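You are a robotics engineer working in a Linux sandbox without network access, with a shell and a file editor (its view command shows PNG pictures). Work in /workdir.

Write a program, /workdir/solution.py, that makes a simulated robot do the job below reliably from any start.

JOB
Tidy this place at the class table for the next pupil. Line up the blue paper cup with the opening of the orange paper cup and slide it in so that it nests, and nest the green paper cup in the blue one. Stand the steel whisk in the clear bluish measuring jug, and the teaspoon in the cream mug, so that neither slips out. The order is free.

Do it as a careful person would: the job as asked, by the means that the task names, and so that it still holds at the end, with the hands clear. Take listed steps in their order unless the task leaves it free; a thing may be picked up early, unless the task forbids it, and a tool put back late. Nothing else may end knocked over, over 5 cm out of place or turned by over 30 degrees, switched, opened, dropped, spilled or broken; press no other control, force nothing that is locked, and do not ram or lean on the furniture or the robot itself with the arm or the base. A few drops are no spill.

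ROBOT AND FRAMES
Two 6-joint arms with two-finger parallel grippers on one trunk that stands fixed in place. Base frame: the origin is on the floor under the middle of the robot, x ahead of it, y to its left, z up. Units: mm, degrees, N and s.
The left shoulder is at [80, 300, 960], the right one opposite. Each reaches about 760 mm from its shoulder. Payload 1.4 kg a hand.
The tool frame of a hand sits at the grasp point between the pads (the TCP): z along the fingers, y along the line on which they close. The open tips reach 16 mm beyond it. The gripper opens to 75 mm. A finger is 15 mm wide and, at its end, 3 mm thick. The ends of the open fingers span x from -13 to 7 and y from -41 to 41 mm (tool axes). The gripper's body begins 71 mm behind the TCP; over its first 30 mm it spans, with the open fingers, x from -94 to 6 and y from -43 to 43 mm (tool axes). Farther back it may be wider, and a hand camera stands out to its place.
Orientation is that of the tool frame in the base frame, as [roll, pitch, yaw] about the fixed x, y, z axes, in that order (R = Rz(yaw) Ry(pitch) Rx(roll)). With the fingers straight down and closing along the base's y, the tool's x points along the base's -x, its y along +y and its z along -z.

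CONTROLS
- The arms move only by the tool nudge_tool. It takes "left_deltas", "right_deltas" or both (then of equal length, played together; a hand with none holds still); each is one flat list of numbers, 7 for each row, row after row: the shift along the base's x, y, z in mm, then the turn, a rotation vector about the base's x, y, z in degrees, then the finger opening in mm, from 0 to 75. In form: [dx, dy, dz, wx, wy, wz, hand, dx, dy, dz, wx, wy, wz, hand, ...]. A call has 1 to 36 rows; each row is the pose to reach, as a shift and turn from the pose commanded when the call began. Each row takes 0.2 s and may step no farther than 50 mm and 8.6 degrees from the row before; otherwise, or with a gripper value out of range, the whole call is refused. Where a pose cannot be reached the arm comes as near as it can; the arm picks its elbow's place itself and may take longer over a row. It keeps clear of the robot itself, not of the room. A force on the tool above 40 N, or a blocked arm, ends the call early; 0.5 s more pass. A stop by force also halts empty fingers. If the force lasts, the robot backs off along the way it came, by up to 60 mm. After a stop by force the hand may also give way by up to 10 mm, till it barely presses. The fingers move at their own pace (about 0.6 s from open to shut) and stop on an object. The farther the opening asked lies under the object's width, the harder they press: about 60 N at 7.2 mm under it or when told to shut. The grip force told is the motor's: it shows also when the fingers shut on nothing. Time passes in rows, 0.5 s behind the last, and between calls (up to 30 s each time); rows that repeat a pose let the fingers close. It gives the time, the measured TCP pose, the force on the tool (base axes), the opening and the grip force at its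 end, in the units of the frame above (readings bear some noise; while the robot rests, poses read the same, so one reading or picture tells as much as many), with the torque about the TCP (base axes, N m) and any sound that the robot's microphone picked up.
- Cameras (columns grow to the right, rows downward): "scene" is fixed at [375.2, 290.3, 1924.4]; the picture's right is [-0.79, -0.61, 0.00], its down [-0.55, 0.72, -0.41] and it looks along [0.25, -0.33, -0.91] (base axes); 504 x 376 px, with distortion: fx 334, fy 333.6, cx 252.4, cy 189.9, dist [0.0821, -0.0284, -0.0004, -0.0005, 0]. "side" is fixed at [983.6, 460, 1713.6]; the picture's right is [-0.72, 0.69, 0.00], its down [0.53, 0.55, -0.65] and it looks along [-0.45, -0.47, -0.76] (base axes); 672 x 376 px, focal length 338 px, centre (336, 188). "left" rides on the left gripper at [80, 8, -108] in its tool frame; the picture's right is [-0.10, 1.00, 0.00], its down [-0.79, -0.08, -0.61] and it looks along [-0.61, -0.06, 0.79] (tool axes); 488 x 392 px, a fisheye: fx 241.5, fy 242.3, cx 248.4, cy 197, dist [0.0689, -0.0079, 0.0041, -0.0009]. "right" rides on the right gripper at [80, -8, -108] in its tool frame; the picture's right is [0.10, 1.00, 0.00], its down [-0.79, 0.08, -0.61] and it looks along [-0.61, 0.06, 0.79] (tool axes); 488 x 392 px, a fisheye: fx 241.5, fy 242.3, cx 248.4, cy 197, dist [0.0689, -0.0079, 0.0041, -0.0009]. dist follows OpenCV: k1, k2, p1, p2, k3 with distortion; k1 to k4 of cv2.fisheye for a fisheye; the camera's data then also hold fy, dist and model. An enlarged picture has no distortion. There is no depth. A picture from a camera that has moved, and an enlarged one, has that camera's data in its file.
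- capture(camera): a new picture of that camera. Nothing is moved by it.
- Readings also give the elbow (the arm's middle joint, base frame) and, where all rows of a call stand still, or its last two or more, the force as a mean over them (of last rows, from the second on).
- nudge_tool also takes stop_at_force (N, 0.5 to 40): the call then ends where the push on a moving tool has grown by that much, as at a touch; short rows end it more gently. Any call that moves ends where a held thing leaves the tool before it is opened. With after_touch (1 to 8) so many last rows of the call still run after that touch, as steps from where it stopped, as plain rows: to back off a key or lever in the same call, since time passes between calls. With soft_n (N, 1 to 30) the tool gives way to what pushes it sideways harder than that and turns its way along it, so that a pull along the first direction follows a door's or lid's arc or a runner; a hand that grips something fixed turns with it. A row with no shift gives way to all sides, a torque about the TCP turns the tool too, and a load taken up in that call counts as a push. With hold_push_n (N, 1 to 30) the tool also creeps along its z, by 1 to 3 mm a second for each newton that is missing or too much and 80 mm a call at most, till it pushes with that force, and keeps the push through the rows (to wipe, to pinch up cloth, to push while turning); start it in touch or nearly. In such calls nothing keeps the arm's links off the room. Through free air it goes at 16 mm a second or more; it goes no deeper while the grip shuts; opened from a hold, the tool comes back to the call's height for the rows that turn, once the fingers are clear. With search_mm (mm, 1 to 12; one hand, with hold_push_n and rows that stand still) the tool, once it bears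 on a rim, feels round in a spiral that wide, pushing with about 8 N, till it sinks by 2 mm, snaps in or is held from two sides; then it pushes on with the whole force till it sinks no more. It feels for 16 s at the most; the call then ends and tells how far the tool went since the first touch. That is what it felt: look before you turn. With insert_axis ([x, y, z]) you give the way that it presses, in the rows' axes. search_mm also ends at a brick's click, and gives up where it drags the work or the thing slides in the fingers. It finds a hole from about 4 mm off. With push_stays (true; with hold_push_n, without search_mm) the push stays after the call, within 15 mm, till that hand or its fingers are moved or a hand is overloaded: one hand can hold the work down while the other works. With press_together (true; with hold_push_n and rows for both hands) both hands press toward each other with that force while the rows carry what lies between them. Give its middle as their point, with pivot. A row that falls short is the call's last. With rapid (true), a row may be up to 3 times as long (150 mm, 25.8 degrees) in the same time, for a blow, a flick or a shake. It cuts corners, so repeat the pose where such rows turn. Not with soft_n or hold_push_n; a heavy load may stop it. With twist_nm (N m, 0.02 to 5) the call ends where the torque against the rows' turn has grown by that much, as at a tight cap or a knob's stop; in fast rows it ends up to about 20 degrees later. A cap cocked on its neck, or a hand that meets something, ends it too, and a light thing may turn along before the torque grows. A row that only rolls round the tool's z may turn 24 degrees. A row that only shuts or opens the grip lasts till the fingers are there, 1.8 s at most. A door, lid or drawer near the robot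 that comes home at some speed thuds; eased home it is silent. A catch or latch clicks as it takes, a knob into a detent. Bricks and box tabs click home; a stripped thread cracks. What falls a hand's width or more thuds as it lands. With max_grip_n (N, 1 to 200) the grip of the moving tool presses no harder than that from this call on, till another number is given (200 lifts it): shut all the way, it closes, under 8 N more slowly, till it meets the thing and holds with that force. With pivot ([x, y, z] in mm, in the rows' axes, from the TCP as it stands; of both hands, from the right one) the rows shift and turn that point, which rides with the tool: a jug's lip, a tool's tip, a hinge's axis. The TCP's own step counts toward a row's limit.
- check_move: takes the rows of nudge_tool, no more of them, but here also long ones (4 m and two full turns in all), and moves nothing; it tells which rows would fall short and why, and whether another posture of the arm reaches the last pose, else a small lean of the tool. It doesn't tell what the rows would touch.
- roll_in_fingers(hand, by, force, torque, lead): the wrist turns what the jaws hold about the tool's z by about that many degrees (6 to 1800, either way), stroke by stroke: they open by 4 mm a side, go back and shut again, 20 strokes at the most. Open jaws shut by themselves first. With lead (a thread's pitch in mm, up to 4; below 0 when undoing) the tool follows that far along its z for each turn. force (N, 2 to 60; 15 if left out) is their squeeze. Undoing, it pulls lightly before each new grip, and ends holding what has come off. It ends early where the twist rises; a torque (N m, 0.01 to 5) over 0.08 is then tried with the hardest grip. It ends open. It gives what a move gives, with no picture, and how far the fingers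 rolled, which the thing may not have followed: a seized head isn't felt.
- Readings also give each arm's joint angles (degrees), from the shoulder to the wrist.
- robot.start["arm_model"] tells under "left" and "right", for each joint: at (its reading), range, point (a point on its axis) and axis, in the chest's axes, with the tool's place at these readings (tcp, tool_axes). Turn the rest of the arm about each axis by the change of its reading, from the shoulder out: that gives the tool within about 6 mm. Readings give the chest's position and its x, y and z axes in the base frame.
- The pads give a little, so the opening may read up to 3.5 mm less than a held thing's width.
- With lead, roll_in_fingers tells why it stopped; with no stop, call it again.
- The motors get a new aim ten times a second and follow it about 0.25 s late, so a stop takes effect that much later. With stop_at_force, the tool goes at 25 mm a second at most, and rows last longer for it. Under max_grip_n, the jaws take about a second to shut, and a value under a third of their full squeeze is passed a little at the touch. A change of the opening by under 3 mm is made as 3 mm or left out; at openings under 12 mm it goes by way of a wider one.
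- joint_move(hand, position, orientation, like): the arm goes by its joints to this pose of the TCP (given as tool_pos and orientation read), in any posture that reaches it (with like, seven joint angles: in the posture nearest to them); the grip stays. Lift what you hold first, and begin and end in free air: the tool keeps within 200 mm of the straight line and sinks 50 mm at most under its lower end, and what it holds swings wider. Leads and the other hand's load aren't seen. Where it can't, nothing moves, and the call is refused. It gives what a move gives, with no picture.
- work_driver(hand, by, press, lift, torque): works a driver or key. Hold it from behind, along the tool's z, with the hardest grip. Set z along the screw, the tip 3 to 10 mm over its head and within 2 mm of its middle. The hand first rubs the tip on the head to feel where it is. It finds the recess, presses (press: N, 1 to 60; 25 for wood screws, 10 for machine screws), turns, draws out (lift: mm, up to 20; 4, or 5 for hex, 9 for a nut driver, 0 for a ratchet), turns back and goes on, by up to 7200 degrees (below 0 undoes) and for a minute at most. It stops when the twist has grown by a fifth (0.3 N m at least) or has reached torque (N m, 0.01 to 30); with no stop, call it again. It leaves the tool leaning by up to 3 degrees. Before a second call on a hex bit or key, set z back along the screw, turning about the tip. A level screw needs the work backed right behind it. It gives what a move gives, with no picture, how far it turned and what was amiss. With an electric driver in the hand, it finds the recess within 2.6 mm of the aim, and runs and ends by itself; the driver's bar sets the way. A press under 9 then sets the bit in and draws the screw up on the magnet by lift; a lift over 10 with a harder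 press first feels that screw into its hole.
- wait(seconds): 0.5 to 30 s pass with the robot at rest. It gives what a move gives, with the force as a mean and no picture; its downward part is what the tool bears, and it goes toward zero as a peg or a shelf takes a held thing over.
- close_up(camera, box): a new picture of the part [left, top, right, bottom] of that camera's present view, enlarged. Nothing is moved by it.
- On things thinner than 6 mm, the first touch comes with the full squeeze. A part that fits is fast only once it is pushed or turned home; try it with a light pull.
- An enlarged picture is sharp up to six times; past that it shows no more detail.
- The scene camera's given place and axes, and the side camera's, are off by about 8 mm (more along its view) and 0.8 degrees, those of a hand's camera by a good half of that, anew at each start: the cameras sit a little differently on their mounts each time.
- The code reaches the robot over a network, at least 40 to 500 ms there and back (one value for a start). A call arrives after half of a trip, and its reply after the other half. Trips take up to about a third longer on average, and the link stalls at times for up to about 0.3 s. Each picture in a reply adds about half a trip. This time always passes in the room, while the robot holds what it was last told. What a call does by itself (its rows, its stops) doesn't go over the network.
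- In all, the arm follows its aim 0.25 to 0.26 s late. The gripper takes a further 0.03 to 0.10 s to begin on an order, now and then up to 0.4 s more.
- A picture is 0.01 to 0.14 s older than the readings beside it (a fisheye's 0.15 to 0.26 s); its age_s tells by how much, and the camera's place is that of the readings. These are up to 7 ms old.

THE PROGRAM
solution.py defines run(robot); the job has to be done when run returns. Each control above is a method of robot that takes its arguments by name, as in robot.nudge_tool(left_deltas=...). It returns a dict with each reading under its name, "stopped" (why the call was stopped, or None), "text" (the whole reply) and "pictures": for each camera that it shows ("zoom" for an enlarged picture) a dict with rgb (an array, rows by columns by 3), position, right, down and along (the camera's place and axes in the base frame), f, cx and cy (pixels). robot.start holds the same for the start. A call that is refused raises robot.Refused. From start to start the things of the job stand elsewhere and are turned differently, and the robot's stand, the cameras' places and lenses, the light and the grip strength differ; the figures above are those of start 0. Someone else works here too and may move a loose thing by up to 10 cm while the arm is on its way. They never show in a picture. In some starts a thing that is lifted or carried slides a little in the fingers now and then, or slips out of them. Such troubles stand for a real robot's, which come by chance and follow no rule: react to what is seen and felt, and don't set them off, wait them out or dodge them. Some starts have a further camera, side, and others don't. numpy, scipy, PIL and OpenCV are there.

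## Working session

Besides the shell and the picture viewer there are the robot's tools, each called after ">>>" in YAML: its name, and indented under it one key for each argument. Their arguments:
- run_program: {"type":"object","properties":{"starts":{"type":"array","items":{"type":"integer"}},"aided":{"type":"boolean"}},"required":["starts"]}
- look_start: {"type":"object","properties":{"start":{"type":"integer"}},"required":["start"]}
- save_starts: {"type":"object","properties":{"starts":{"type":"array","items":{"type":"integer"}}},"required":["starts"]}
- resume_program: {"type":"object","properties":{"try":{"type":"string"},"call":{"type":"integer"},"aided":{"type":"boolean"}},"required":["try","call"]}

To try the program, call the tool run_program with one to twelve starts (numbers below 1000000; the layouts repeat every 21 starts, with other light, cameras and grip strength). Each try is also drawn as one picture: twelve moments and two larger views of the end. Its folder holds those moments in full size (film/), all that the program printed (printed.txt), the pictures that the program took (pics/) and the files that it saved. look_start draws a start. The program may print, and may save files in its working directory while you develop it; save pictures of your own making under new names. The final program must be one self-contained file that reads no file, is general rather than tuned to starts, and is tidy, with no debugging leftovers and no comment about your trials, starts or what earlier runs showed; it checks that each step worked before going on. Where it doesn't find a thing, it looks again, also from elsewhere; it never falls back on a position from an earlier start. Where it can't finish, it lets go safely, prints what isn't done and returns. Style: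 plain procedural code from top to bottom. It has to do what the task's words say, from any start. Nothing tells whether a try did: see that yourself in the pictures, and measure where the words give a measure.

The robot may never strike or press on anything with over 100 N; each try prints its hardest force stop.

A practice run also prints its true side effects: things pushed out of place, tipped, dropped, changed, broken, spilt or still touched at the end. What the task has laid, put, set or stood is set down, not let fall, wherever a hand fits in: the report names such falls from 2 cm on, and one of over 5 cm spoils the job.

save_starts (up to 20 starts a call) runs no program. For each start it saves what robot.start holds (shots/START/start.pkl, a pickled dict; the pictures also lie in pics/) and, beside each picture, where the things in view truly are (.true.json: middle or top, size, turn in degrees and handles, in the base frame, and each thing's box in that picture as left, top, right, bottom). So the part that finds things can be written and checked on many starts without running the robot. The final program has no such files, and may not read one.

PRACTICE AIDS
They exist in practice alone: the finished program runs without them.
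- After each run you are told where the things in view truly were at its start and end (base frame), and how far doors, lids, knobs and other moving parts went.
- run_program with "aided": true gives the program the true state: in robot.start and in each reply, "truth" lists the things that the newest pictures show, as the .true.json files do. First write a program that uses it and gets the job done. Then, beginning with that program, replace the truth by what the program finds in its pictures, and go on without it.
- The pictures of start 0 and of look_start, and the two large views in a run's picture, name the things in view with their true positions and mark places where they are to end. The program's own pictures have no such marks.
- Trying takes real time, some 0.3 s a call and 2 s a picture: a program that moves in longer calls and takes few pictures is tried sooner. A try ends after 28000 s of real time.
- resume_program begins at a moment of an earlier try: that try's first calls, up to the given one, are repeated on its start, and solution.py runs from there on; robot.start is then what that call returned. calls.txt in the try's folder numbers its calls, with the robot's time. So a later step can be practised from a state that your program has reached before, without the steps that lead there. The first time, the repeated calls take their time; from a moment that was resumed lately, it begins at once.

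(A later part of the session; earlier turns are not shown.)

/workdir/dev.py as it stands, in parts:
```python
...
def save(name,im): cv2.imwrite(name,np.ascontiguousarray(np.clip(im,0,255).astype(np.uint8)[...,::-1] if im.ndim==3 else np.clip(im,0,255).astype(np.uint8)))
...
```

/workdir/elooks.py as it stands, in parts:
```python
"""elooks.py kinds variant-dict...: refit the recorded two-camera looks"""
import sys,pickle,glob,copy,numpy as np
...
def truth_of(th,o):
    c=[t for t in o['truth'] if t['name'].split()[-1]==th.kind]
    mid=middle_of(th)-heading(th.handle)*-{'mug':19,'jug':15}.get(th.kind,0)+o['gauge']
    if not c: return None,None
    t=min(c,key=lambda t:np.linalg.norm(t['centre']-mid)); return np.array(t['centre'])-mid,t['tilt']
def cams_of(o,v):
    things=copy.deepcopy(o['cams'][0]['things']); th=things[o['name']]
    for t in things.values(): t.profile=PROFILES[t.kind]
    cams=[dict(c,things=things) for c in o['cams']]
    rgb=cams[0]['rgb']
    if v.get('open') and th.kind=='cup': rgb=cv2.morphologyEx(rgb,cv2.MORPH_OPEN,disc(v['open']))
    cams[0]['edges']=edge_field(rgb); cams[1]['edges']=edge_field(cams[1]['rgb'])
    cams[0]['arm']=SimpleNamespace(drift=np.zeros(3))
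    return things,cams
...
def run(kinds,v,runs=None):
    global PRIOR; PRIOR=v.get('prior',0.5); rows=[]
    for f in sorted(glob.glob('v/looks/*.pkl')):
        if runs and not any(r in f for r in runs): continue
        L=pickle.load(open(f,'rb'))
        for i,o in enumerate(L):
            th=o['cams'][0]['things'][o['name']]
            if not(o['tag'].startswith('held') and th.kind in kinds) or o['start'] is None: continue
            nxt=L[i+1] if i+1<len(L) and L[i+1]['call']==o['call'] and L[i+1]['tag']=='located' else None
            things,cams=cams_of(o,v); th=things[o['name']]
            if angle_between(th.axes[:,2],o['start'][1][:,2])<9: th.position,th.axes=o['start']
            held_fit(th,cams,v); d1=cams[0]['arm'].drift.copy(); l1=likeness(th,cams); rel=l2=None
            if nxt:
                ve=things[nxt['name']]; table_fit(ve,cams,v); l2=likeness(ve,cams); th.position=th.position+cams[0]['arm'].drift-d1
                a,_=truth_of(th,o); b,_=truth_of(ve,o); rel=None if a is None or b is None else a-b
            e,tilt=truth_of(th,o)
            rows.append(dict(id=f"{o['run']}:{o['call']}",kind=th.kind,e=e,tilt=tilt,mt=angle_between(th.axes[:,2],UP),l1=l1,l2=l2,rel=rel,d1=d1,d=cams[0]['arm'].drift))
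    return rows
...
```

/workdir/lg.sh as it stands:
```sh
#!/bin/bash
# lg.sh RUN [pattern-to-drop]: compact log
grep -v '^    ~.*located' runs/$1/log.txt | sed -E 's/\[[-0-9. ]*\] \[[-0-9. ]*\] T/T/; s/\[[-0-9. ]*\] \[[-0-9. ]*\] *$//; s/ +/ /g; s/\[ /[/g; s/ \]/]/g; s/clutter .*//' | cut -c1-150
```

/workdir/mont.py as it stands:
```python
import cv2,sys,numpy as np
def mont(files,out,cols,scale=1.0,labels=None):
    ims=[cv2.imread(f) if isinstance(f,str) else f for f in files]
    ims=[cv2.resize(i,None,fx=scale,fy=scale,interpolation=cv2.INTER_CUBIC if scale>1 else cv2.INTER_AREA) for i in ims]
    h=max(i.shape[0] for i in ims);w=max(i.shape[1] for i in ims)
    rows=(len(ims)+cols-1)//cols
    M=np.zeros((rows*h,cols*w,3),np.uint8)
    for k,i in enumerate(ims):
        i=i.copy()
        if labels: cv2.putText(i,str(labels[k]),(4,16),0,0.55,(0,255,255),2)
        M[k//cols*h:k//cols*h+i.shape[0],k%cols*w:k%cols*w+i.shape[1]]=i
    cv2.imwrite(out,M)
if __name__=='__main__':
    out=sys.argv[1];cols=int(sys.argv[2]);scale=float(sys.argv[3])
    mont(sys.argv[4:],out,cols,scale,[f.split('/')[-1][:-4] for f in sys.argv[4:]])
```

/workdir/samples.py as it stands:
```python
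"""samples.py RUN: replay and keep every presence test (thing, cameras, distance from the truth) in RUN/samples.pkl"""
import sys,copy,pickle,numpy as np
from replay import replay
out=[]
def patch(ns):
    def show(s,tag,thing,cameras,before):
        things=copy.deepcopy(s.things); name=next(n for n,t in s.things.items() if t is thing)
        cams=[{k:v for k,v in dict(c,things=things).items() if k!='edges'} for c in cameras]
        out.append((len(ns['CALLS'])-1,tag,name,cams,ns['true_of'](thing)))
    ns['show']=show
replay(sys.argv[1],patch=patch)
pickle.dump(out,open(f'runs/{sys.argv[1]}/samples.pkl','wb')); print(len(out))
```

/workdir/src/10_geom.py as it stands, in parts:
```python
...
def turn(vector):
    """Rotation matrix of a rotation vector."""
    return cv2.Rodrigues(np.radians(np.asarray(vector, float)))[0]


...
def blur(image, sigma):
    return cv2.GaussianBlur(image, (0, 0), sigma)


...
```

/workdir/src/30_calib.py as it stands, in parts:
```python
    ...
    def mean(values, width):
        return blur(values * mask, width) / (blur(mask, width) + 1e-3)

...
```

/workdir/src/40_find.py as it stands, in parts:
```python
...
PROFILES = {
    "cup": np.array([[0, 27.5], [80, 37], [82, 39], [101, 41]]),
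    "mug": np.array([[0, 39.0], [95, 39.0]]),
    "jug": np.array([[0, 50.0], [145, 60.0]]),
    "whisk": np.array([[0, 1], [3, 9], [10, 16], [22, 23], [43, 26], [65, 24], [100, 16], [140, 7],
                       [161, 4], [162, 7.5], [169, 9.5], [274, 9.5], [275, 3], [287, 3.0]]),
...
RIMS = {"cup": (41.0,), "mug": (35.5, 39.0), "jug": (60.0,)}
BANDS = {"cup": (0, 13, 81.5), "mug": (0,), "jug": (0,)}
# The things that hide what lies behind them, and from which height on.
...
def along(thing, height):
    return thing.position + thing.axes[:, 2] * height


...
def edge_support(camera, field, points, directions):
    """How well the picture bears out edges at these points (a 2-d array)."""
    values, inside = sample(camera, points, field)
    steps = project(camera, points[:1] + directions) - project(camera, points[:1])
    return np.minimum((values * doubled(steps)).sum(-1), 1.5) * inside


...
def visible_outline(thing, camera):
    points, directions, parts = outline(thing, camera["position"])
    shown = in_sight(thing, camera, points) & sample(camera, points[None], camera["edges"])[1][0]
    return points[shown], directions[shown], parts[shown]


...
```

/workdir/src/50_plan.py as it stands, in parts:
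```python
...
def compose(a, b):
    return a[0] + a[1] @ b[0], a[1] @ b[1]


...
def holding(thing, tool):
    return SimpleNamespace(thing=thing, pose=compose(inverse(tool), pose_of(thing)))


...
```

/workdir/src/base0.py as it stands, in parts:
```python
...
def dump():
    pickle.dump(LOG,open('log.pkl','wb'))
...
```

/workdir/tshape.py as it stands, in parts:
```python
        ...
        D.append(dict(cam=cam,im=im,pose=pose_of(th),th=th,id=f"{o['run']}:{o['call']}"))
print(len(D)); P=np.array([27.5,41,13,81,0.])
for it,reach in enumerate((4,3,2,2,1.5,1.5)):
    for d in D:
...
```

View /workdir/v/a.jpg

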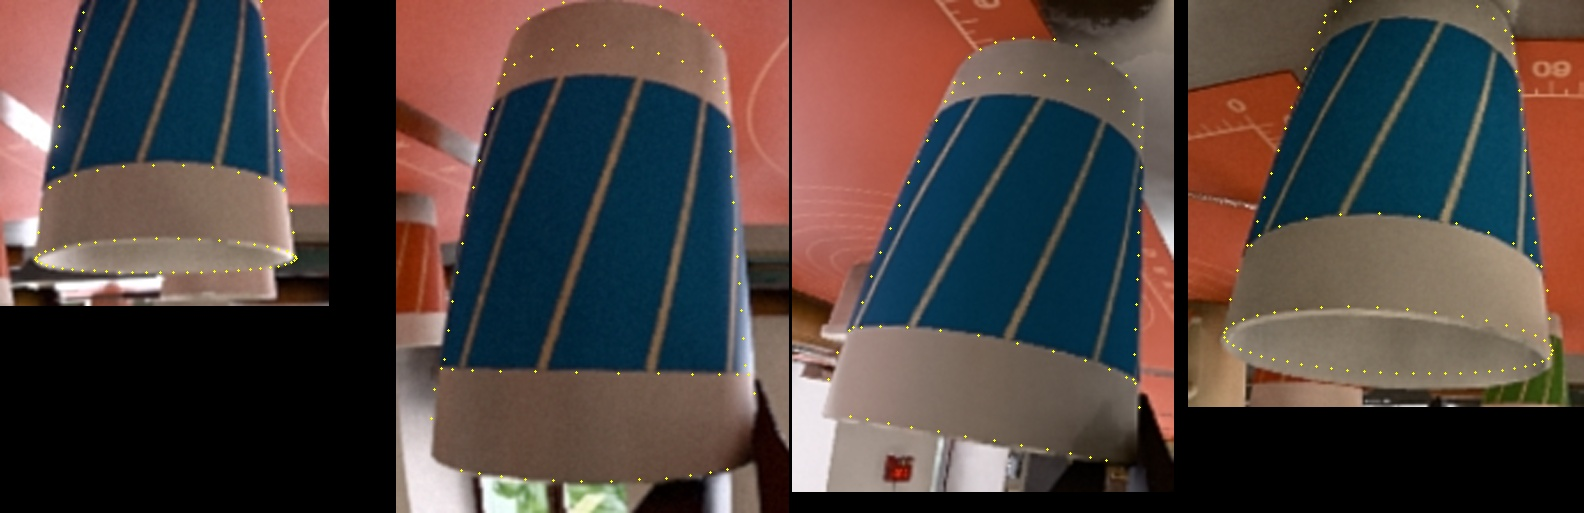

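```bash
cd /workdir && export OMP_NUM_THREADS=1; sed -i 's/P=np.array(\[27.5,41,13,81,0.\])/P=np.array([28,41,20,80,0.])/; s/^H=100.5/H=100./; s/n>=5/n>=8/; s/(4,3,2,2,1.5,1.5)/(5,4,3,2,2,1.5,1.5)/' tshape.py; python3 tshape.py
```

```text
55
[27.49, 41.34, 20.86, 80.79, -0.33] 5227 0.82
[27.49, 41.41, 20.62, 80.67, -0.44] 5149 0.69
[27.57, 41.33, 20.68, 80.54, -0.28] 5030 0.61
[27.74, 41.34, 20.59, 80.37, -0.32] 4757 0.45
[27.8, 41.3, 20.52, 80.26, -0.29] 4844 0.44
[27.88, 41.27, 20.49, 80.2, -0.26] 4709 0.38
[27.89, 41.26, 20.46, 80.12, -0.28] 4731 0.37
[-0.5 -0.5 -0.5  0.1  0.2  0.2  0.   0.4  0.3  0.4 -0.7 -0.2 -0.  -0.3  0.2 -0.3 -0.   0.1 -0.1 -0.  -0.   0.2  0.   0.6  0.3  0.3  0.3 -1.1 -0.2  0.   0.1  0.1  0.1  0.1  0.2 -0.2  0.   0.  -0.2
  0.  -0.1 -0.  -0.2 -0.2  0.1  0.  -0.2 -0.2  0.2  0.2  0.   0.  -0.2 -0.1 -0.1 -0.2 -0.2 -0.2 -0.2 -0.2 -0.2 -0.2 -0.2 -0.2  0.   0.   0.   0.   0.   0.   0.  -0.2  0.1  0.   0.   0.1  0.   0.1
  0.3  0.3 -0.  -0.  -0.1 -0.1 -0.  -0.1 -0.1 -0.3 -0.1 -0.  -0.  -0.   0.2  0.2 -0.   0.  -0.1  0.4 -0.4 -0.6 -0.7 -1.1 -0.9 -0.6 -1.1 -0.9 -0.8 -0.9 -0.7 -0.4  0.3  0.1]
```

```bash
cd /workdir && export OMP_NUM_THREADS=1; python3 - <<'E'
p='src/40_find.py'; t=open(p).read()
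t=t.replace('"cup": np.array([[0, 27.5], [80, 37], [82, 39], [101, 41]]),','"cup": np.array([[0, 27.8], [100.5, 41.1]]),').replace('"cup": (0, 13, 81.5)','"cup": (0, 20.4, 80.3)')
open(p,'w').write(t)
p='elooks.py'; t=open(p).read()
t=t.replace("for t in things.values(): t.profile=PROFILES[t.kind]","for t in things.values(): t.profile=PROFILES[t.kind]; t.length=t.profile[-1,0]")
open(p,'w').write(t)
E
python3 elooks.py cup "drift=0" "drift=2.5" "drift=2.5,prior=1.5" > v/e1.txt & python3 elooks.py cup "drift=2.5,open=3" "drift=2.5,own=1" "drift=2.5,spread=2,prior=3" > v/e2.txt; wait; cat v/e1.txt v/e2.txt
```

```text
drift=0 n 68 65 rel xy med/90/max [1.6 3.5 8.3] z [-3.8 -0.2  1.9] tilt [0.6 1.6 3.7] L1 [0.76, 1.11, 1.23] L2 [0.0, 0.64, 1.26]
drift=2.5 n 68 65 rel xy med/90/max [1.7 2.8 5.3] z [-2.1 -0.2  2.4] tilt [0.5 1.1 3.3] L1 [0.85, 1.13, 1.24] L2 [0.0, 1.03, 1.27]
drift=2.5,prior=1.5 n 68 65 rel xy med/90/max [1.5 2.5 5.5] z [-2.2 -0.1  1.7] tilt [0.6 1.4 3.8] L1 [0.98, 1.13, 1.24] L2 [0.0, 1.08, 1.27]
drift=2.5,open=3 n 68 65 rel xy med/90/max [2.1 3.3 5.4] z [-2.2 -0.7  2.6] tilt [0.4 1.4 3.3] L1 [0.99, 1.11, 1.22] L2 [0.0, 0.87, 1.29]
drift=2.5,own=1 n 68 65 rel xy med/90/max [1.6 3.  7.3] z [-2.5 -0.3  1.4] tilt [0.5 1.  3.2] L1 [0.84, 1.08, 1.18] L2 [0.0, 1.02, 1.28]
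drift=2.5,spread=2,prior=3 n 68 65 rel xy med/90/max [1.3 2.4 4.6] z [-2.4  0.   1.7] tilt [0.6 1.6 5.1] L1 [0.94, 1.12, 1.24] L2 [0.0, 1.05, 1.27]
```

```bash
cd /workdir && export OMP_NUM_THREADS=1; cat >> elooks.py <<'E'
        if v.get('bad'):
            for r in R:
                if r['rel'] is not None and np.hypot(*r['rel'][:2])>v['bad'] or abs(r['mt']-r['tilt'])>2 and r['kind']=='cup' or (r['l2'] or 1)<.95 or r['l1']<.95:
                    print(' ',r['id'],'e',r['e'],f"t{r['tilt']}/{r['mt']:.0f} L{r['l1']:.2f}",r['l2'] and f"{r['l2']:.2f}",'rel',r['rel'],'d',r['d1'],r['d'])
E
python3 elooks.py cup "drift=2.5,prior=1.5,bad=2.6" | sed -E 's/ +/ /g; s/\[ /[/g; s/ \]/]/g'
```

```text
drift=2.5,prior=1.5,bad=2.6 n 68 65 rel xy med/90/max [1.5 2.5 5.5] z [-2.2 -0.1 1.7] tilt [0.6 1.4 3.8] L1 [0.98, 1.13, 1.24] L2 [0.0, 1.08, 1.27]
 017_start5:433 e [0.8 0.5 2.3] t0/2 L1.16 1.39 rel [1.5 -0.9 1.5] d [1.3 1.6 -0.2] [1.6 0.3 -0.8]
 017_start5:526 e [-0.7 -1. 1.6] t2/1 L1.22 1.47 rel [0.6 -2.7 -0.6] d [0.1 0.1 -0.1] [0.1 1. 0.]
 017_start5:566 e [-0.4 -0.9 3.9] t3/2 L0.98 1.07 rel [0.9 -5.5 2.6] d [-0.2 -0.5 0.] [-0.3 0.4 -2.]
 020_start19:283 e [1.5 -0.9 1.8] t2/1 L1.10 1.09 rel [3.6 0.9 -0.5] d [0.3 -0.7 0.1] [-0.9 -0.5 -3.8]
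 020_start2:79 e [-1.6 -1. -0.1] t5/5 L1.18 1.31 rel [-2.7 0.9 -0.9] d [0.9 -1.1 -0.6] [1.2 -0.9 0.4]
 020_start4:125 e [-0. -1.9 1.4] t1/0 L1.27 1.16 rel [-3.8 -2.1 -2.8] d [1. 0.1 -0.2] [0.8 0.9 -1.8]
 020_start9:130 e [0.6 0.4 2.1] t2/5 L1.20 1.24 rel [1.2 0.8 1.3] d [-0.4 -0.7 -0.2] [-0.6 -1. -0.9]
 021_start40:369 e [-4.8 -1.4 -2.8] t6/2 L1.16 1.13 rel [-1.7 2.1 -1.6] d [0.9 -0.5 -0.] [1.8 0.7 3.]
```

```bash
cd /workdir && export OMP_NUM_THREADS=1; (python3 elooks.py teaspoon "drift=0" "drift=2.5,prior=1.5,bad=4" | sed -E 's/ +/ /g; s/\[ /[/g; s/ \]/]/g' > v/e1.txt) & python3 elooks.py whisk "drift=0" "drift=2.5,prior=1.5,bad=6" | sed -E 's/ +/ /g; s/\[ /[/g; s/ \]/]/g' > v/e2.txt; wait; cut -c1-170 v/e1.txt v/e2.txt
```

```text
drift=0 n 25 25 rel xy med/90/max [3.2 10.4 14.3] z [-2.9 0.4 2.2] tilt [79.4 93.2 104.6] L1 [0.59, 0.73, 0.89] L2 [0.65, 0.94, 1.12]
drift=2.5,prior=1.5,bad=4 n 25 25 rel xy med/90/max [2.1 8.4 13.4] z [-1. 0.8 2.7] tilt [79.5 94.5 104.1] L1 [0.58, 0.7, 0.93] L2 [0.96, 1.06, 1.17]
 017_start1:236 e [-1.7 1.4 -0.7] t80/16 L0.92 1.11 rel [-3.2 -0.5 1.8] d [0.2 0.1 -0.1] [-1.2 1.1 -0.9]
 017_start5:270 e [-3.5 -0.1 0.8] t85/9 L0.91 1.29 rel [-3.9 -1.4 0.3] d [-0.6 0.1 -0.1] [-0.6 -0.7 -0.]
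 017_start5:276 e [0.2 0.1 -0.] t89/13 L0.71 1.06 rel [-0.8 0.4 -0.5] d [-0.4 -2. 0.4] [-0.6 -3.6 -0.8]
 020_start12:426 e [-4.4 5.5 -3.1] t99/14 L0.86 1.09 rel [-1.8 5.2 1.4] d [0.5 -0.9 0.3] [1.7 0.7 -2.6]
 020_start12:432 e [-0.4 -4. -13.3] t99/8 L1.22 1.24 rel [3.2 -4.2 -8.8] d [0.2 -0.1 0.] [2.5 1.8 -3.]
 020_start19:385 e [-13. -5.7 0.6] t99/20 L0.75 1.26 rel [-10.1 -4.7 1.1] d [-0.3 0.9 -0.3] [-0.7 1.5 -1.]
 020_start19:393 e [-12.3 -2.5 -0.5] t98/16 L0.69 1.27 rel [-9.7 -2.2 0.] d [0.7 -1. 0.2] [-1.5 0.7 -0.6]
 020_start2:181 e [2.2 -0.2 1.6] t100/12 L0.91 1.14 rel [3.8 -1.6 1.1] d [-1.6 -0.4 -0.1] [-1.3 -1.6 0.2]
 020_start4:206 e [-1. -0.8 1.1] t68/25 L0.62 1.17 rel [-2.2 -1.1 0.6] d [-0.1 -1.4 0.2] [-2.6 -0.1 -2.4]
 020_start8:196 e [0.1 -1.9 1.9] t111/18 L0.91 1.14 rel [-0.2 -0.2 1.4] d [-0.9 1.2 0.2] [-1. 1.9 -0.5]
 020_start8:203 e [13.4 1.3 14.1] t108/4 L1.42 1.09 rel [13.1 3. 13.6] d [-2. 1.4 -0.2] [-3.6 1.7 -0.8]
 020_start9:175 e [0.2 -0.1 1.3] t76/20 L0.85 0.96 rel [1.1 -0.5 0.8] d [-0.3 -1.5 0.] [-1.9 -2.4 0.]
 021_start23:311 e [-6.6 1.6 0.4] t100/12 L0.74 1.07 rel [-5.9 -0.6 -0.1] d [2. 0.3 0.4] [2.2 0.6 0.6]
 021_start36:128 e [-0.3 0.6 3.3] t72/22 L0.58 1.24 rel [1.5 1.5 2.8] d [-0. -1.2 -0.2] [-1.4 -1.1 -2.5]
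 021_start40:277 e [-3.1 -2. 1.7] t104/18 L0.93 1.36 rel [-1. -0.5 1.2] d [0.5 -1.4 0.3] [0.4 -2. 0.]
drift=0 n 22 22 rel xy med/90/max [8. 17.3 23.6] z [-7.5 -2.5 1.6] tilt [73.3 84.9 86.2] L1 [0.74, 0.79, 0.91] L2 [0.91, 0.99, 1.17]
drift=2.5,prior=1.5,bad=6 n 22 22 rel xy med/90/max [7.2 17.4 23.4] z [-5.2 -2. -0.6] tilt [72.9 84.9 86.2] L1 [0.83, 0.88, 1.0] L2 [1.02, 1.04, 1.2]
 017_start5:313 e [-8. 0.9 -1.9] t107/22 L0.87 1.32 rel [-7. 1.8 -2.4] d [2.2 -1. 1.2] [2.2 -1. 1.2]
 017_start5:322 e [-7.1 -3. -4.8] t112/26 L0.90 1.08 rel [-7.1 -1. -5.3] d [0.1 2.1 -1.2] [-1.1 0.7 -0.7]
 020_start12:325 e [-10.7 -1.8 -3.8] t108/25 L0.97 1.12 rel [-7.1 -1.6 0.7] d [0.3 1.8 -0.6] [0.3 1.8 -0.6]
 020_start2:229 e [-7.4 -1.2 -3.1] t110/25 L1.05 1.17 rel [-6.5 -2.3 -3.6] d [1.3 2.1 -0.1] [1.4 2.1 0.]
 020_start2:238 e [-8.2 -3.9 -7.3] t110/25 L1.04 1.24 rel [-6.5 -4.8 -7.8] d [-0.4 -0.5 0.2] [1.5 1.2 -1.9]
 020_start4:245 e [-9.2 -1.9 -1.] t94/26 L1.07 1.22 rel [-9. 0.2 -1.5] d [0.6 3.5 -1.1] [0.6 3.5 -1.1]
 020_start4:254 e [-6.8 -3.6 -0.6] t94/26 L1.03 1.19 rel [-6.8 -1.3 -1.1] d [-0.8 1. -0.3] [-1.7 3.6 -1.9]
 020_start8:242 e [-9.7 -2.3 -2.2] t94/26 L1.10 1.20 rel [-9.4 -0.5 -2.7] d [-0.6 -0.7 -0.1] [-0.6 -0.7 -0.1]
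 020_start8:251 e [-7.4 -3.7 -2.8] t100/26 L1.09 1.03 rel [-6.9 -2.6 -3.3] d [-0.6 -0.6 -0.2] [-1.2 -1.5 0.6]
 020_start9:215 e [-7.6 -2.9 -1.4] t108/26 L0.93 1.02 rel [-4.8 -2.5 -1.9] d [-0.9 1.9 -1.] [-0.9 2. -1.]
 021_start23:355 e [-7.4 -0.6 -3.1] t110/26 L0.94 1.21 rel [14.8 -2.2 -3.6] d [1.3 1.6 -0.3] [1.3 1.6 -0.3]
 021_start23:364 e [-5.9 -2.5 -2.6] t110/25 L1.14 1.14 rel [17.2 -3.8 -3.1] d [0.2 1.2 -0.3] [0.3 1.9 -2.4]
 021_start24:191 e [-4. 3.3 -1.4] t88/25 L0.83 1.17 rel [-8.1 2. -0.9] d [-1.2 -1.2 0.1] [-1.1 -1.2 0.1]
 021_start24:200 e [-0.7 0.7 -2.7] t90/26 L0.88 1.21 rel [-5. 0.4 -2.2] d [-0.1 0.2 -0.3] [-0.3 -0.4 -0.9]
 021_start36:164 e [-4.4 -2.7 -2.1] t95/26 L1.08 1.24 rel [22.2 2.8 -2.6] d [-1. -1.6 -0.4] [-1.1 -1.6 -0.4]
 021_start36:173 e [-3.5 -2. -0.4] t98/26 L1.00 1.31 rel [23.2 3.4 -0.9] d [-1. -1.9 -0.2] [-1.1 -1.5 -1.1]
 021_start40:320 e [-8.8 -2.4 -0.1] t95/25 L0.98 1.22 rel [-8.4 -0.9 -0.6] d [-0.3 -0.6 -0.2] [-0.3 -0.6 -0.2]
 021_start40:329 e [-6.8 -0.6 -0.3] t93/26 L0.98 1.25 rel [-6.3 0.4 -0.8] d [-0.3 -0.6 -0.3] [-0.7 -1. -0.7]
```

```bash
cd /workdir && export OMP_NUM_THREADS=1; python3 t41.py drift=2.5,prior=1.5 020_start19:385 020_start4:206 021_start36:128 021_start23:311 020_start12:426 021_start40:277; python3 -c "
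from PIL import Image; im=Image.open('v/a.jpg'); print(im.size); im.thumbnail((1500,1300)); im.save('v/a.jpg',quality=90)"
```

```text
(1785, 1414)
```

View /workdir/v/a.jpg

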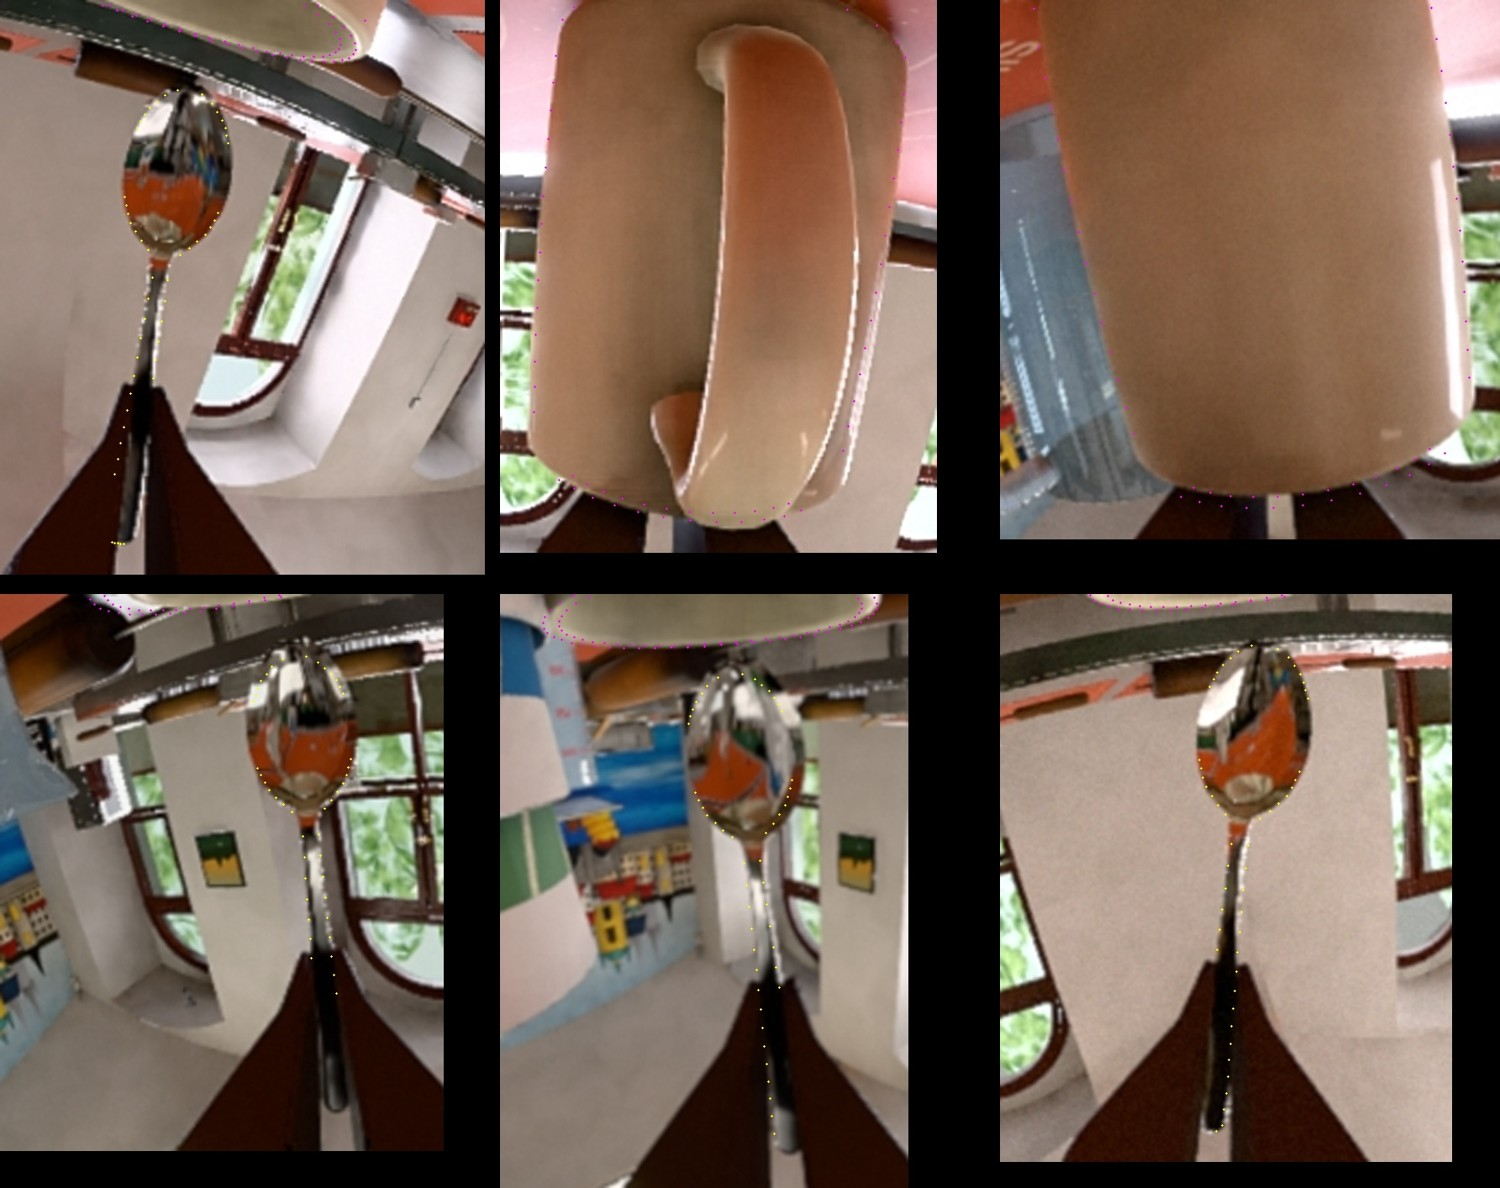

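```bash
cd /workdir && for r in 020_start19 021_start23 020_start12 020_start8; do ./lg.sh $r | grep -E 'held.* teaspoon|lowered|located teaspoon' | tail -7; echo; done
```

```text
 [44] c367 located teaspoon mv [-0.6 -1.6 -0.] 1.0d L1.05 T[3 3 0] z858 t13/94
 [45] c371 located teaspoon mv [0.7 -1.5 -0.] 0.7d L1.10 T[3 4 0] z858 t13/94
 [46] c377 held teaspoon mv [0.3 -2.1 -0.7] 3.9d L1.10 T[2 3 0] z883 t14/97
 [47] c385 heldX teaspoon mv [11.2 4.2 1.7] 14.1d L0.73 T[-12 -2 0] z1036 t99/20
 [49] c393 heldX teaspoon mv [-9.4 -0.2 -2.6] 8.9d L1.13 T[-1 1 3] z939 t98/7
 lowered [-11.3 0.4 15.8]
 lowered [0.6 24.4 7.]

 [14] c276 located teaspoon mv [0.3 -0.5 -0.] 0.4d L1.06 T[0 4 0] z858 t9/94
 [15] c282 held teaspoon mv [2.2 0.7 0.2] 0.4d L1.11 T[0 4 -1] z886 t8/94
 [16] c289 heldX teaspoon mv [0.4 -1.6 -0.3] 0.4d L0.98 T[-2 5 3] z1036 t103/8
 [18] c311 held teaspoon mv [8.9 -4.7 -0.6] 8.8d L0.89 T[-13 8 3] z1035 t100/16
 [20] c317 heldX teaspoon mv [-9.2 4.4 2.4] 11.1d L1.27 T[-1 4 1] z941 t99/5
 lowered [-24.1 7.2 19.3]
 lowered [12.5 -15.8 9.6]

 [48] c390 held teaspoon mv [1.4 -1. 0.1] 1.5d L1.18 T[5 -8 -1] z883 t15/95
 [49] c409 located teaspoon mv [-1.2 -2.3 -0.] 0.1d L0.97 T[5 -4 0] z858 t11/94
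 [50] c413 located teaspoon mv [-0.1 0. -0.] 1.4d L1.15 T[5 -4 0] z858 t11/94
 [51] c419 held teaspoon mv [2.6 -1.2 -0.4] 2.2d L1.01 T[5 -5 0] z885 t1/92
 [52] c426 held teaspoon mv [1.9 -5.2 -0.7] 7.0d L0.87 T[-2 0 0] z1028 t99/14
 [54] c432 heldX teaspoon mv [-3.2 9.4 10.1] 9.2d L1.22 T[2 -10 -10] z938 t99/8
 lowered [-5.8 11.6 27.4]

 [20] c179 located teaspoon mv [0.8 0.6 -0.] 0.2d L1.24 T[1 0 0] z858 t13/94
 [21] c183 located teaspoon mv [-0.9 0.6 -0.] 0.5d L1.21 T[2 -1 0] z858 t13/94
 [22] c189 held teaspoon mv [1.6 -0.4 1.2] 3.5d L1.24 T[2 1 -1] z884 t10/97
 [23] c196 heldX teaspoon mv [2.3 0.2 -1.3] 4.3d L0.81 T[-1 0 1] z1033 t111/19
 [25] c203 heldX teaspoon mv [-10.3 -3.5 -13.6] 13.6d L1.05 T[10 4 15] z940 t108/3
 lowered [-19.5 -5.8 4.2]
 lowered [-2.2 23.3 6.1]
```

```bash
cd /workdir && export OMP_NUM_THREADS=1; (python3 samples.py 021_start16 | tail -1) & (python3 samples.py 021_start12 | tail -1); wait; python3 mklooks.py 021_start16 021_start12; ./lg.sh 021_start16 | grep -E 'held|lowered|closed|LOST'
```

```text
71
98
021_start16 37 [4. 1. 0.]
021_start12 45 [ 5. -9.  0.]
 c75 t141 err [0.2 0.6 -3.] 0.6 F [-0.9 -0.3 1.6] w 6.7 14.4 closed
 [3] c79 held cup mv [2. -1.5 -0.9] 4.1d L1.15 T[4 1 -1] z931 t4/4
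 [4] c84 held cup mv [2.8 0.5 -1.2] 1.8d L0.98 T[4 2 0] z1020 t2/2
 [6] c90 held cup mv [0.3 2.1 -0.5] 0.9d L1.20 T[5 1 0] z943 t1/1
 lowered [-2.6 2.1 41.4]
 c122 t224 err [-0.2 -0.5 0.4] 0.3 F [-0.6 0.4 1.] w 5.8 33.6 closed
 [11] c126 held teaspoon mv [-0.6 0.2 -0.4] 1.5d L0.93 T[5 6 0] z885 t3/96
 c156 t280 err [1.7 -1.6 -0.9] 0.3 F [3.1 -0.5 2.2] w 6.4 39.0 closed
 [14] c160 held teaspoon mv [-0.9 -4.6 1.2] 3.1d L0.99 T[6 -1 -2] z883 t17/92
 [15] c168 heldX teaspoon mv [-2.9 0. 2.5] 12.1d L0.61 T[14 5 -4] z1017 t100/21
 [17] c177 heldX teaspoon mv [12.7 -2.6 -0.2] 26.5d L0.83 T[1 7 -4] z927 t90/8
 lowered [27.3 -11.5 10.9]
 c205 t358 err [-0. -0.3 -2.3] 0.1 F [-3.2 0.1 1.2] w 19.7 40.2 closed
 [21] c209 held whisk mv [0.1 0.1 0.9] 0.1d L1.08 T[7 2 5] z903 t2/94
 [22] c216 held whisk mv [2.3 0.7 2.3] 1.7d L0.92 T[-2 6 -3] z1133 t92/28
 [24] c225 held whisk mv [0.5 -0.4 0.9] 0.7d L1.00 T[-3 6 -4] z987 t93/26
 lowered [0.6 -22.9 11.3]
 c251 t428 err [0.8 0.8 -1.6] 0.2 F [-1.7 -1.1 0.8] w 6.7 23.1 closed
 [28] c255 held cup mv [-0.7 0.3 1.5] 1.1d L1.03 T[3 2 -2] z931 t1/1
 [29] c261 held cup mv [0. 0.1 -0.] 1.7d L1.12 T[5 3 0] z1053 t0/2
 [31] c267 held cup mv [6.4 -3.3 -1.5] 8.5d L1.21 T[7 4 2] z997 t12/11
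 [33] c288 held cup mv [11.1 -5.8 -5.7] 10.5d L1.13 T[6 4 0] z1047 t15/15
 [35] c296 held cup mv [-0.1 1.1 -4.4] 2.8d L1.21 T[4 1 -1] z982 t5/6
 lowered [2.1 -1.3 48.1]
```

```bash
cd /workdir && export OMP_NUM_THREADS=1; cat > addtool.py <<'E'
from elooks import *
for f in sorted(glob.glob('v/looks/*.pkl')):
    L=pickle.load(open(f,'rb')); run=L[0]['run']
    if 'tool' in L[0]: continue
    C=pickle.load(open(f'runs/{run}/calls.pkl','rb')); s=pickle.load(open(f'runs/{run}/state2.pkl','rb'))
    for o in L:
        hand=next(kw['camera'] for n,kw,r in C[o['call']:0:-1] if n=='capture'); arm=s.arms[hand]; cam=o['cams'][0]
        ax=cam['axes']@(turn(arm.error[12:15])@arm.lens[1]).T
        o['tool']=(cam['position']-ax@(arm.lens[0]+arm.error[15:18]),ax); o['hand']=hand
        o['width']=next(r[hand+'_grip_width'] for n,kw,r in C[o['call']:0:-1] if n=='wait')
    pickle.dump(L,open(f,'wb'))
E
python3 addtool.py; cat > tland.py <<'E'
from elooks import *
from mont import mont
def score(th,cams,sig):
    return sum(edge_support(c,blur(c['edges'],sig),p[None],d).sum() for c in cams for p,d,_ in [visible_outline(th,c)] if len(p))
ims=[]
for f in sorted(glob.glob('v/looks/*.pkl')):
    L=pickle.load(open(f,'rb')); base=None
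    for o in L:
        if o['name']!='teaspoon': continue
        if not o['tag'].startswith('held'): base=None; continue
        things,cams=cams_of(o,{}); th=things[o['name']]; tool=o['tool']; x,y,z=tool[1].T
        if base is None:
            base=holding(th,tool).pose; n=0; print(o['run'],o['call'],'in hand: grip point',compose(base,(UP*90,np.eye(3)))[0],'axis',np.round(base[1][:,2],2).tolist(),'w',o['width']); continue
        n+=1
        if th.position[2]<930: continue
        exp=compose(tool,base); sw=np.arange(-30,31,1.5); sl=np.arange(-10,10.1,1); M=np.zeros((len(sl),len(sw)))
        th.position,th.axes=exp; pts,dirs,_=visible_outline(th,cams[0]); piv=along(th,90); E=blur(cams[0]['edges'],1.0)
        for i,a in enumerate(sl):
            for j,b in enumerate(sw):
                R=turn(y*b); M[i,j]=edge_support(cams[0],E,((pts+th.axes[:,2]*a-piv)@R.T+piv)[None],dirs@R.T).mean()
        i,j=np.unravel_index(M.argmax(),M.shape); e0=truth_of(th,o)[0]
        print('    ',o['call'],'best',sl[i],sw[j],round(M.max(),2),'at0',round(M[10,20],2),'e unchanged',e0,'w',o['width'])
        im=cv2.applyColorMap(np.clip(M/1.0*255,0,255).astype(np.uint8),cv2.COLORMAP_JET); im=cv2.resize(im,None,fx=7,fy=7,interpolation=0)
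        cv2.putText(im,f"{o['run'][-3:]}:{o['call']}",(2,14),0,.5,(255,255,255)); cv2.circle(im,(20*7+3,10*7+3),2,(255,255,255)); ims.append(im)
mont(ims,'v/a.jpg',4)
E
python3 tland.py | sed -E 's/ +/ /g; s/\[ /[/g; s/ \]/]/g'
```

```text
017_start1 189 in hand: grip point [0.4 -4.7 11.5] axis [-0.74, -0.04, 0.67] w 6.1
017_start1 224 in hand: grip point [4.4 0.7 15.] axis [-0.99, 0.01, 0.1] w 6.7
 230 best -1.0 -7.5 0.8 at0 0.28 e unchanged [3.7 3.7 -2.9] w 6.7
017_start5 264 in hand: grip point [4.2 0.7 17.] axis [-1.0, -0.02, 0.01] w 6.7
 270 best -1.0 -9.0 0.46 at0 0.39 e unchanged [-5.8 -0.4 0.3] w 6.7
020_start12 156 in hand: grip point [-1.4 -0.3 17.1] axis [-0.95, -0.03, 0.31] w 5.9
020_start12 185 in hand: grip point [-1.3 -0.1 12.4] axis [-1.0, -0.02, -0.08] w 5.9
020_start12 209 in hand: grip point [0.4 -0.1 13.5] axis [-0.99, -0.03, -0.1] w 6.3
020_start12 233 in hand: grip point [-0.4 -0.6 18.8] axis [-0.98, -0.01, -0.22] w 6.3
020_start12 366 in hand: grip point [0.5 0. 18.9] axis [-0.98, 0.02, -0.19] w 6.3
020_start12 390 in hand: grip point [-1.6 -0.7 15.5] axis [-0.98, 0.03, 0.22] w 6.3
020_start12 419 in hand: grip point [-1.3 0. 15.4] axis [-0.97, 0.03, -0.24] w 6.6
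 426 best -1.0 -3.0 0.68 at0 0.6 e unchanged [-0.9 3.4 -6.3] w 6.6
020_start19 314 in hand: grip point [-4.3 -1.1 18.6] axis [-0.82, -0.06, 0.57] w 5.6
020_start19 346 in hand: grip point [0.8 0.5 13.4] axis [-0.97, -0.02, 0.24] w 6.2
020_start19 377 in hand: grip point [-1.2 -1.1 17.3] axis [-0.99, -0.05, -0.16] w 6.2
 385 best 0.0 0.0 0.73 at0 0.73 e unchanged [-3.7 0.4 0.2] w 6.2
020_start2 167 in hand: grip point [-0.8 -0.3 13.2] axis [-0.98, -0.01, -0.2] w 6.3
 174 best -1.0 -1.5 0.68 at0 0.63 e unchanged [0.1 -0.8 2.] w 6.3
020_start4 163 in hand: grip point [5.2 1.6 17.9] axis [-0.85, -0.02, 0.53] w 5.9
020_start4 194 in hand: grip point [-0.8 0.8 13.8] axis [-0.98, -0.01, 0.2] w 6.3
 200 best 0.0 0.0 0.66 at0 0.66 e unchanged [0. 1.5 -1.] w 6.1
020_start8 157 in hand: grip point [7.2 0.3 20.7] axis [-0.66, -0.0, 0.75] w 5.6
020_start8 189 in hand: grip point [-0.2 -0.3 15.2] axis [-0.96, -0.03, -0.29] w 6.3
 196 best -1.0 -1.5 0.87 at0 0.81 e unchanged [-1.8 0.4 0.4] w 6.3
020_start9 161 in hand: grip point [-1.4 0.1 13.4] axis [-0.98, -0.02, 0.21] w 6.4
 167 best 1.0 -1.5 0.68 at0 0.66 e unchanged [-2.5 2.3 1.6] w 6.4
021_start12 177 in hand: grip point [1.1 0.9 15.9] axis [-0.93, 0.03, 0.38] w 1.8
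021_start12 206 in hand: grip point [-1.1 -0.3 16.9] axis [-0.98, -0.01, -0.18] w 6.3
 213 best 3.0 -6.0 0.51 at0 0.35 e unchanged [-4.3 5.3 -3.4] w 6.3
021_start16 126 in hand: grip point [1.1 0.6 18.1] axis [-0.79, -0.01, 0.61] w 5.8
021_start16 160 in hand: grip point [3.9 0.5 11.8] axis [-1.0, -0.05, 0.04] w 6.4
 168 best 1.0 -15.0 0.33 at0 0.07 e unchanged [5.9 3.3 -1.1] w 1.7
021_start23 282 in hand: grip point [1.6 -0.6 13.8] axis [-0.98, -0.01, -0.21] w 6.4
 289 best -1.0 -1.5 0.65 at0 0.59 e unchanged [1.9 1.5 2.2] w 6.4
 311 best 0.0 0.0 0.7 at0 0.7 e unchanged [0.2 -0.1 1.9] w 6.6
021_start24 113 in hand: grip point [-3.2 0.3 14.9] axis [-0.95, -0.01, 0.3] w 5.9
021_start24 142 in hand: grip point [-0.5 0.1 15.1] axis [-0.99, 0.01, 0.13] w 6.2
 148 best 2.0 -9.0 0.58 at0 0.35 e unchanged [0.2 1.6 0.3] w 6.2
021_start36 116 in hand: grip point [-0.3 -0.2 14.8] axis [-0.98, -0.04, 0.19] w 6.1
 122 best 1.0 -1.5 0.7 at0 0.63 e unchanged [-0.9 0.3 0.2] w 6.1
021_start40 207 in hand: grip point [2.2 0.7 16.6] axis [0.88, -0.0, 0.47] w 5.9
021_start40 239 in hand: grip point [0.2 0.5 12.3] axis [-0.98, -0.0, 0.2] w 6.2
021_start40 270 in hand: grip point [1. -0.1 14.4] axis [-0.98, -0.01, -0.18] w 6.2
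 277 best 0.0 -1.5 0.84 at0 0.8 e unchanged [-0.8 -3.1 1.4] w 6.2
```

View /workdir/v/a.jpg

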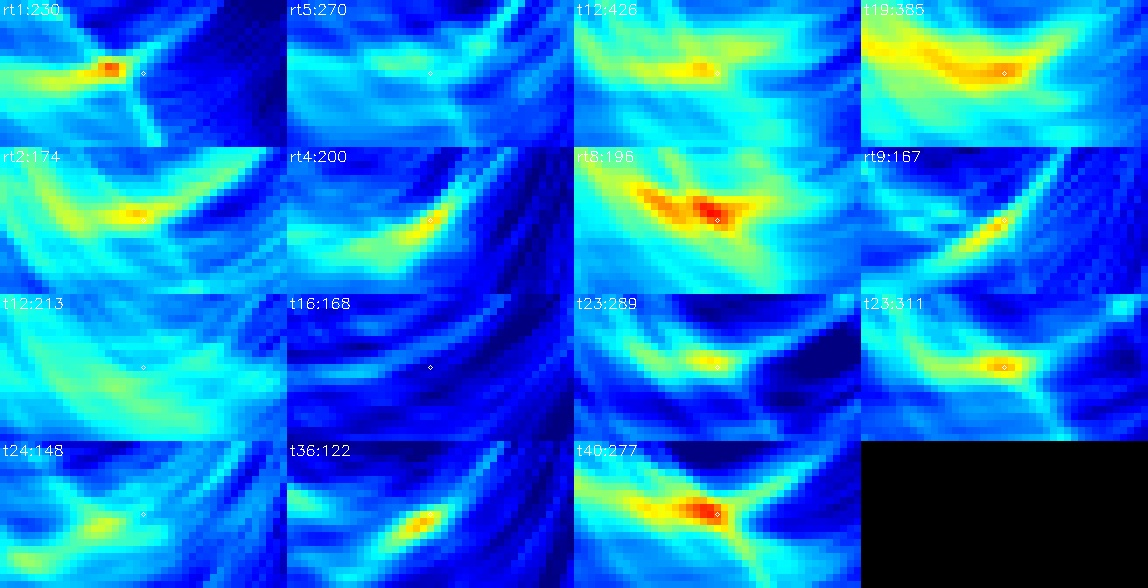

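```bash
cd /workdir && export OMP_NUM_THREADS=1; cat > truepose.py <<'E'
import numpy as np
from scipy.optimize import least_squares
from scipy.spatial.transform import Rotation as Rot
def body_axes(t,hb):
    """orientation of a utensil from yaw, tilt, handle and height of its box"""
    d=np.array(t['handles'][0])-t['centre']; best=None
    def res(v):
        R=Rot.from_rotvec(v).as_matrix(); yaw=np.radians(t['yaw'])
        return np.r_[(R@hb-d)/.4,(np.degrees(np.arccos(np.clip(R[2,2],-1,1)))-t['tilt'])/.3,(R[0,0]*np.sin(yaw)-R[1,0]*np.cos(yaw))*57/.3,
                     min(R[0,0]*np.cos(yaw)+R[1,0]*np.sin(yaw),0)*100,(abs(R[2])@t['size']-np.diff(t['foot_top_z'])[0])/.6]
    rs=sorted([least_squares(res,Rot.random(random_state=k).as_rotvec()) for k in range(12)],key=lambda r:r.cost)
    return Rot.from_rotvec(rs[0].x).as_matrix(),rs[0].cost
if __name__=='__main__':
    import json,glob
    for f in sorted(glob.glob('shots/*/pics/*scene.true.json'))[:4]:
        T=json.load(open(f)); T=T if isinstance(T,list) else next(v for v in T.values() if isinstance(v,list))
        for t in T:
            if t['name'] in('teaspoon','whisk'):
                a=np.radians(t['yaw']); d=np.array(t['handles'][0])-t['centre']; print(t['name'],t['tilt'],t['foot_top_z'],t['centre'][2],np.round([d[0]*np.cos(a)+d[1]*np.sin(a),-d[0]*np.sin(a)+d[1]*np.cos(a),d[2]],1))
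E
python3 truepose.py; python3 - <<'E'
import pickle
for r in ('021_start40','021_start16','020_start19'):
    C=pickle.load(open(f'runs/{r}/calls.pkl','rb'))
    for t in C[0][2]['truth']:
        if t['name'] in('teaspoon','whisk'): print(t)
E
```

```text
whisk 1 [850.0, 905.0] 877.0 [-80.1  -2.2 -13. ]
teaspoon 8 [848.0, 866.0] 857.0 [-19.    0.2   0. ]
whisk 3 [849.0, 905.0] 877.0 [-80.   -0.6 -13. ]
teaspoon 9 [849.0, 868.0] 858.0 [-19.   0.   0.]
whisk 3 [849.0, 905.0] 877.0 [-80.   -0.6 -13. ]
teaspoon 9 [849.0, 868.0] 858.0 [-19.   0.   0.]
whisk 3 [849.0, 905.0] 877.0 [-80.   -0.6 -13. ]
teaspoon 9 [849.0, 868.0] 858.0 [-19.   0.   0.]
{'name': 'whisk', 'centre': [479.0, -259.0, 877.0], 'size': [289.0, 56.0, 53.0], 'yaw': -92.0, 'tilt': 3, 'foot_top_z': [848.0, 905.0], 'handles': [[479.0, -179.0, 864.0]]}
{'name': 'teaspoon', 'centre': [557.0, -66.0, 858.0], 'size': [140.0, 29.0, 14.0], 'yaw': -89.0, 'tilt': 3, 'foot_top_z': [849.0, 866.0], 'handles': [[556.0, -47.0, 858.0]]}
{'name': 'whisk', 'centre': [471.0, -265.0, 877.0], 'size': [289.0, 56.0, 53.0], 'yaw': 72.0, 'tilt': 1, 'foot_top_z': [850.0, 904.0], 'handles': [[448.0, -342.0, 864.0]]}
{'name': 'teaspoon', 'centre': [551.0, -35.0, 858.0], 'size': [140.0, 29.0, 14.0], 'yaw': 171.0, 'tilt': 3, 'foot_top_z': [849.0, 866.0], 'handles': [[570.0, -38.0, 858.0]]}
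{'name': 'whisk', 'centre': [479.0, -259.0, 877.0], 'size': [289.0, 56.0, 53.0], 'yaw': -92.0, 'tilt': 3, 'foot_top_z': [848.0, 905.0], 'handles': [[479.0, -179.0, 864.0]]}
{'name': 'teaspoon', 'centre': [557.0, -66.0, 858.0], 'size': [140.0, 29.0, 14.0], 'yaw': -89.0, 'tilt': 3, 'foot_top_z': [849.0, 866.0], 'handles': [[556.0, -47.0, 858.0]]}
```

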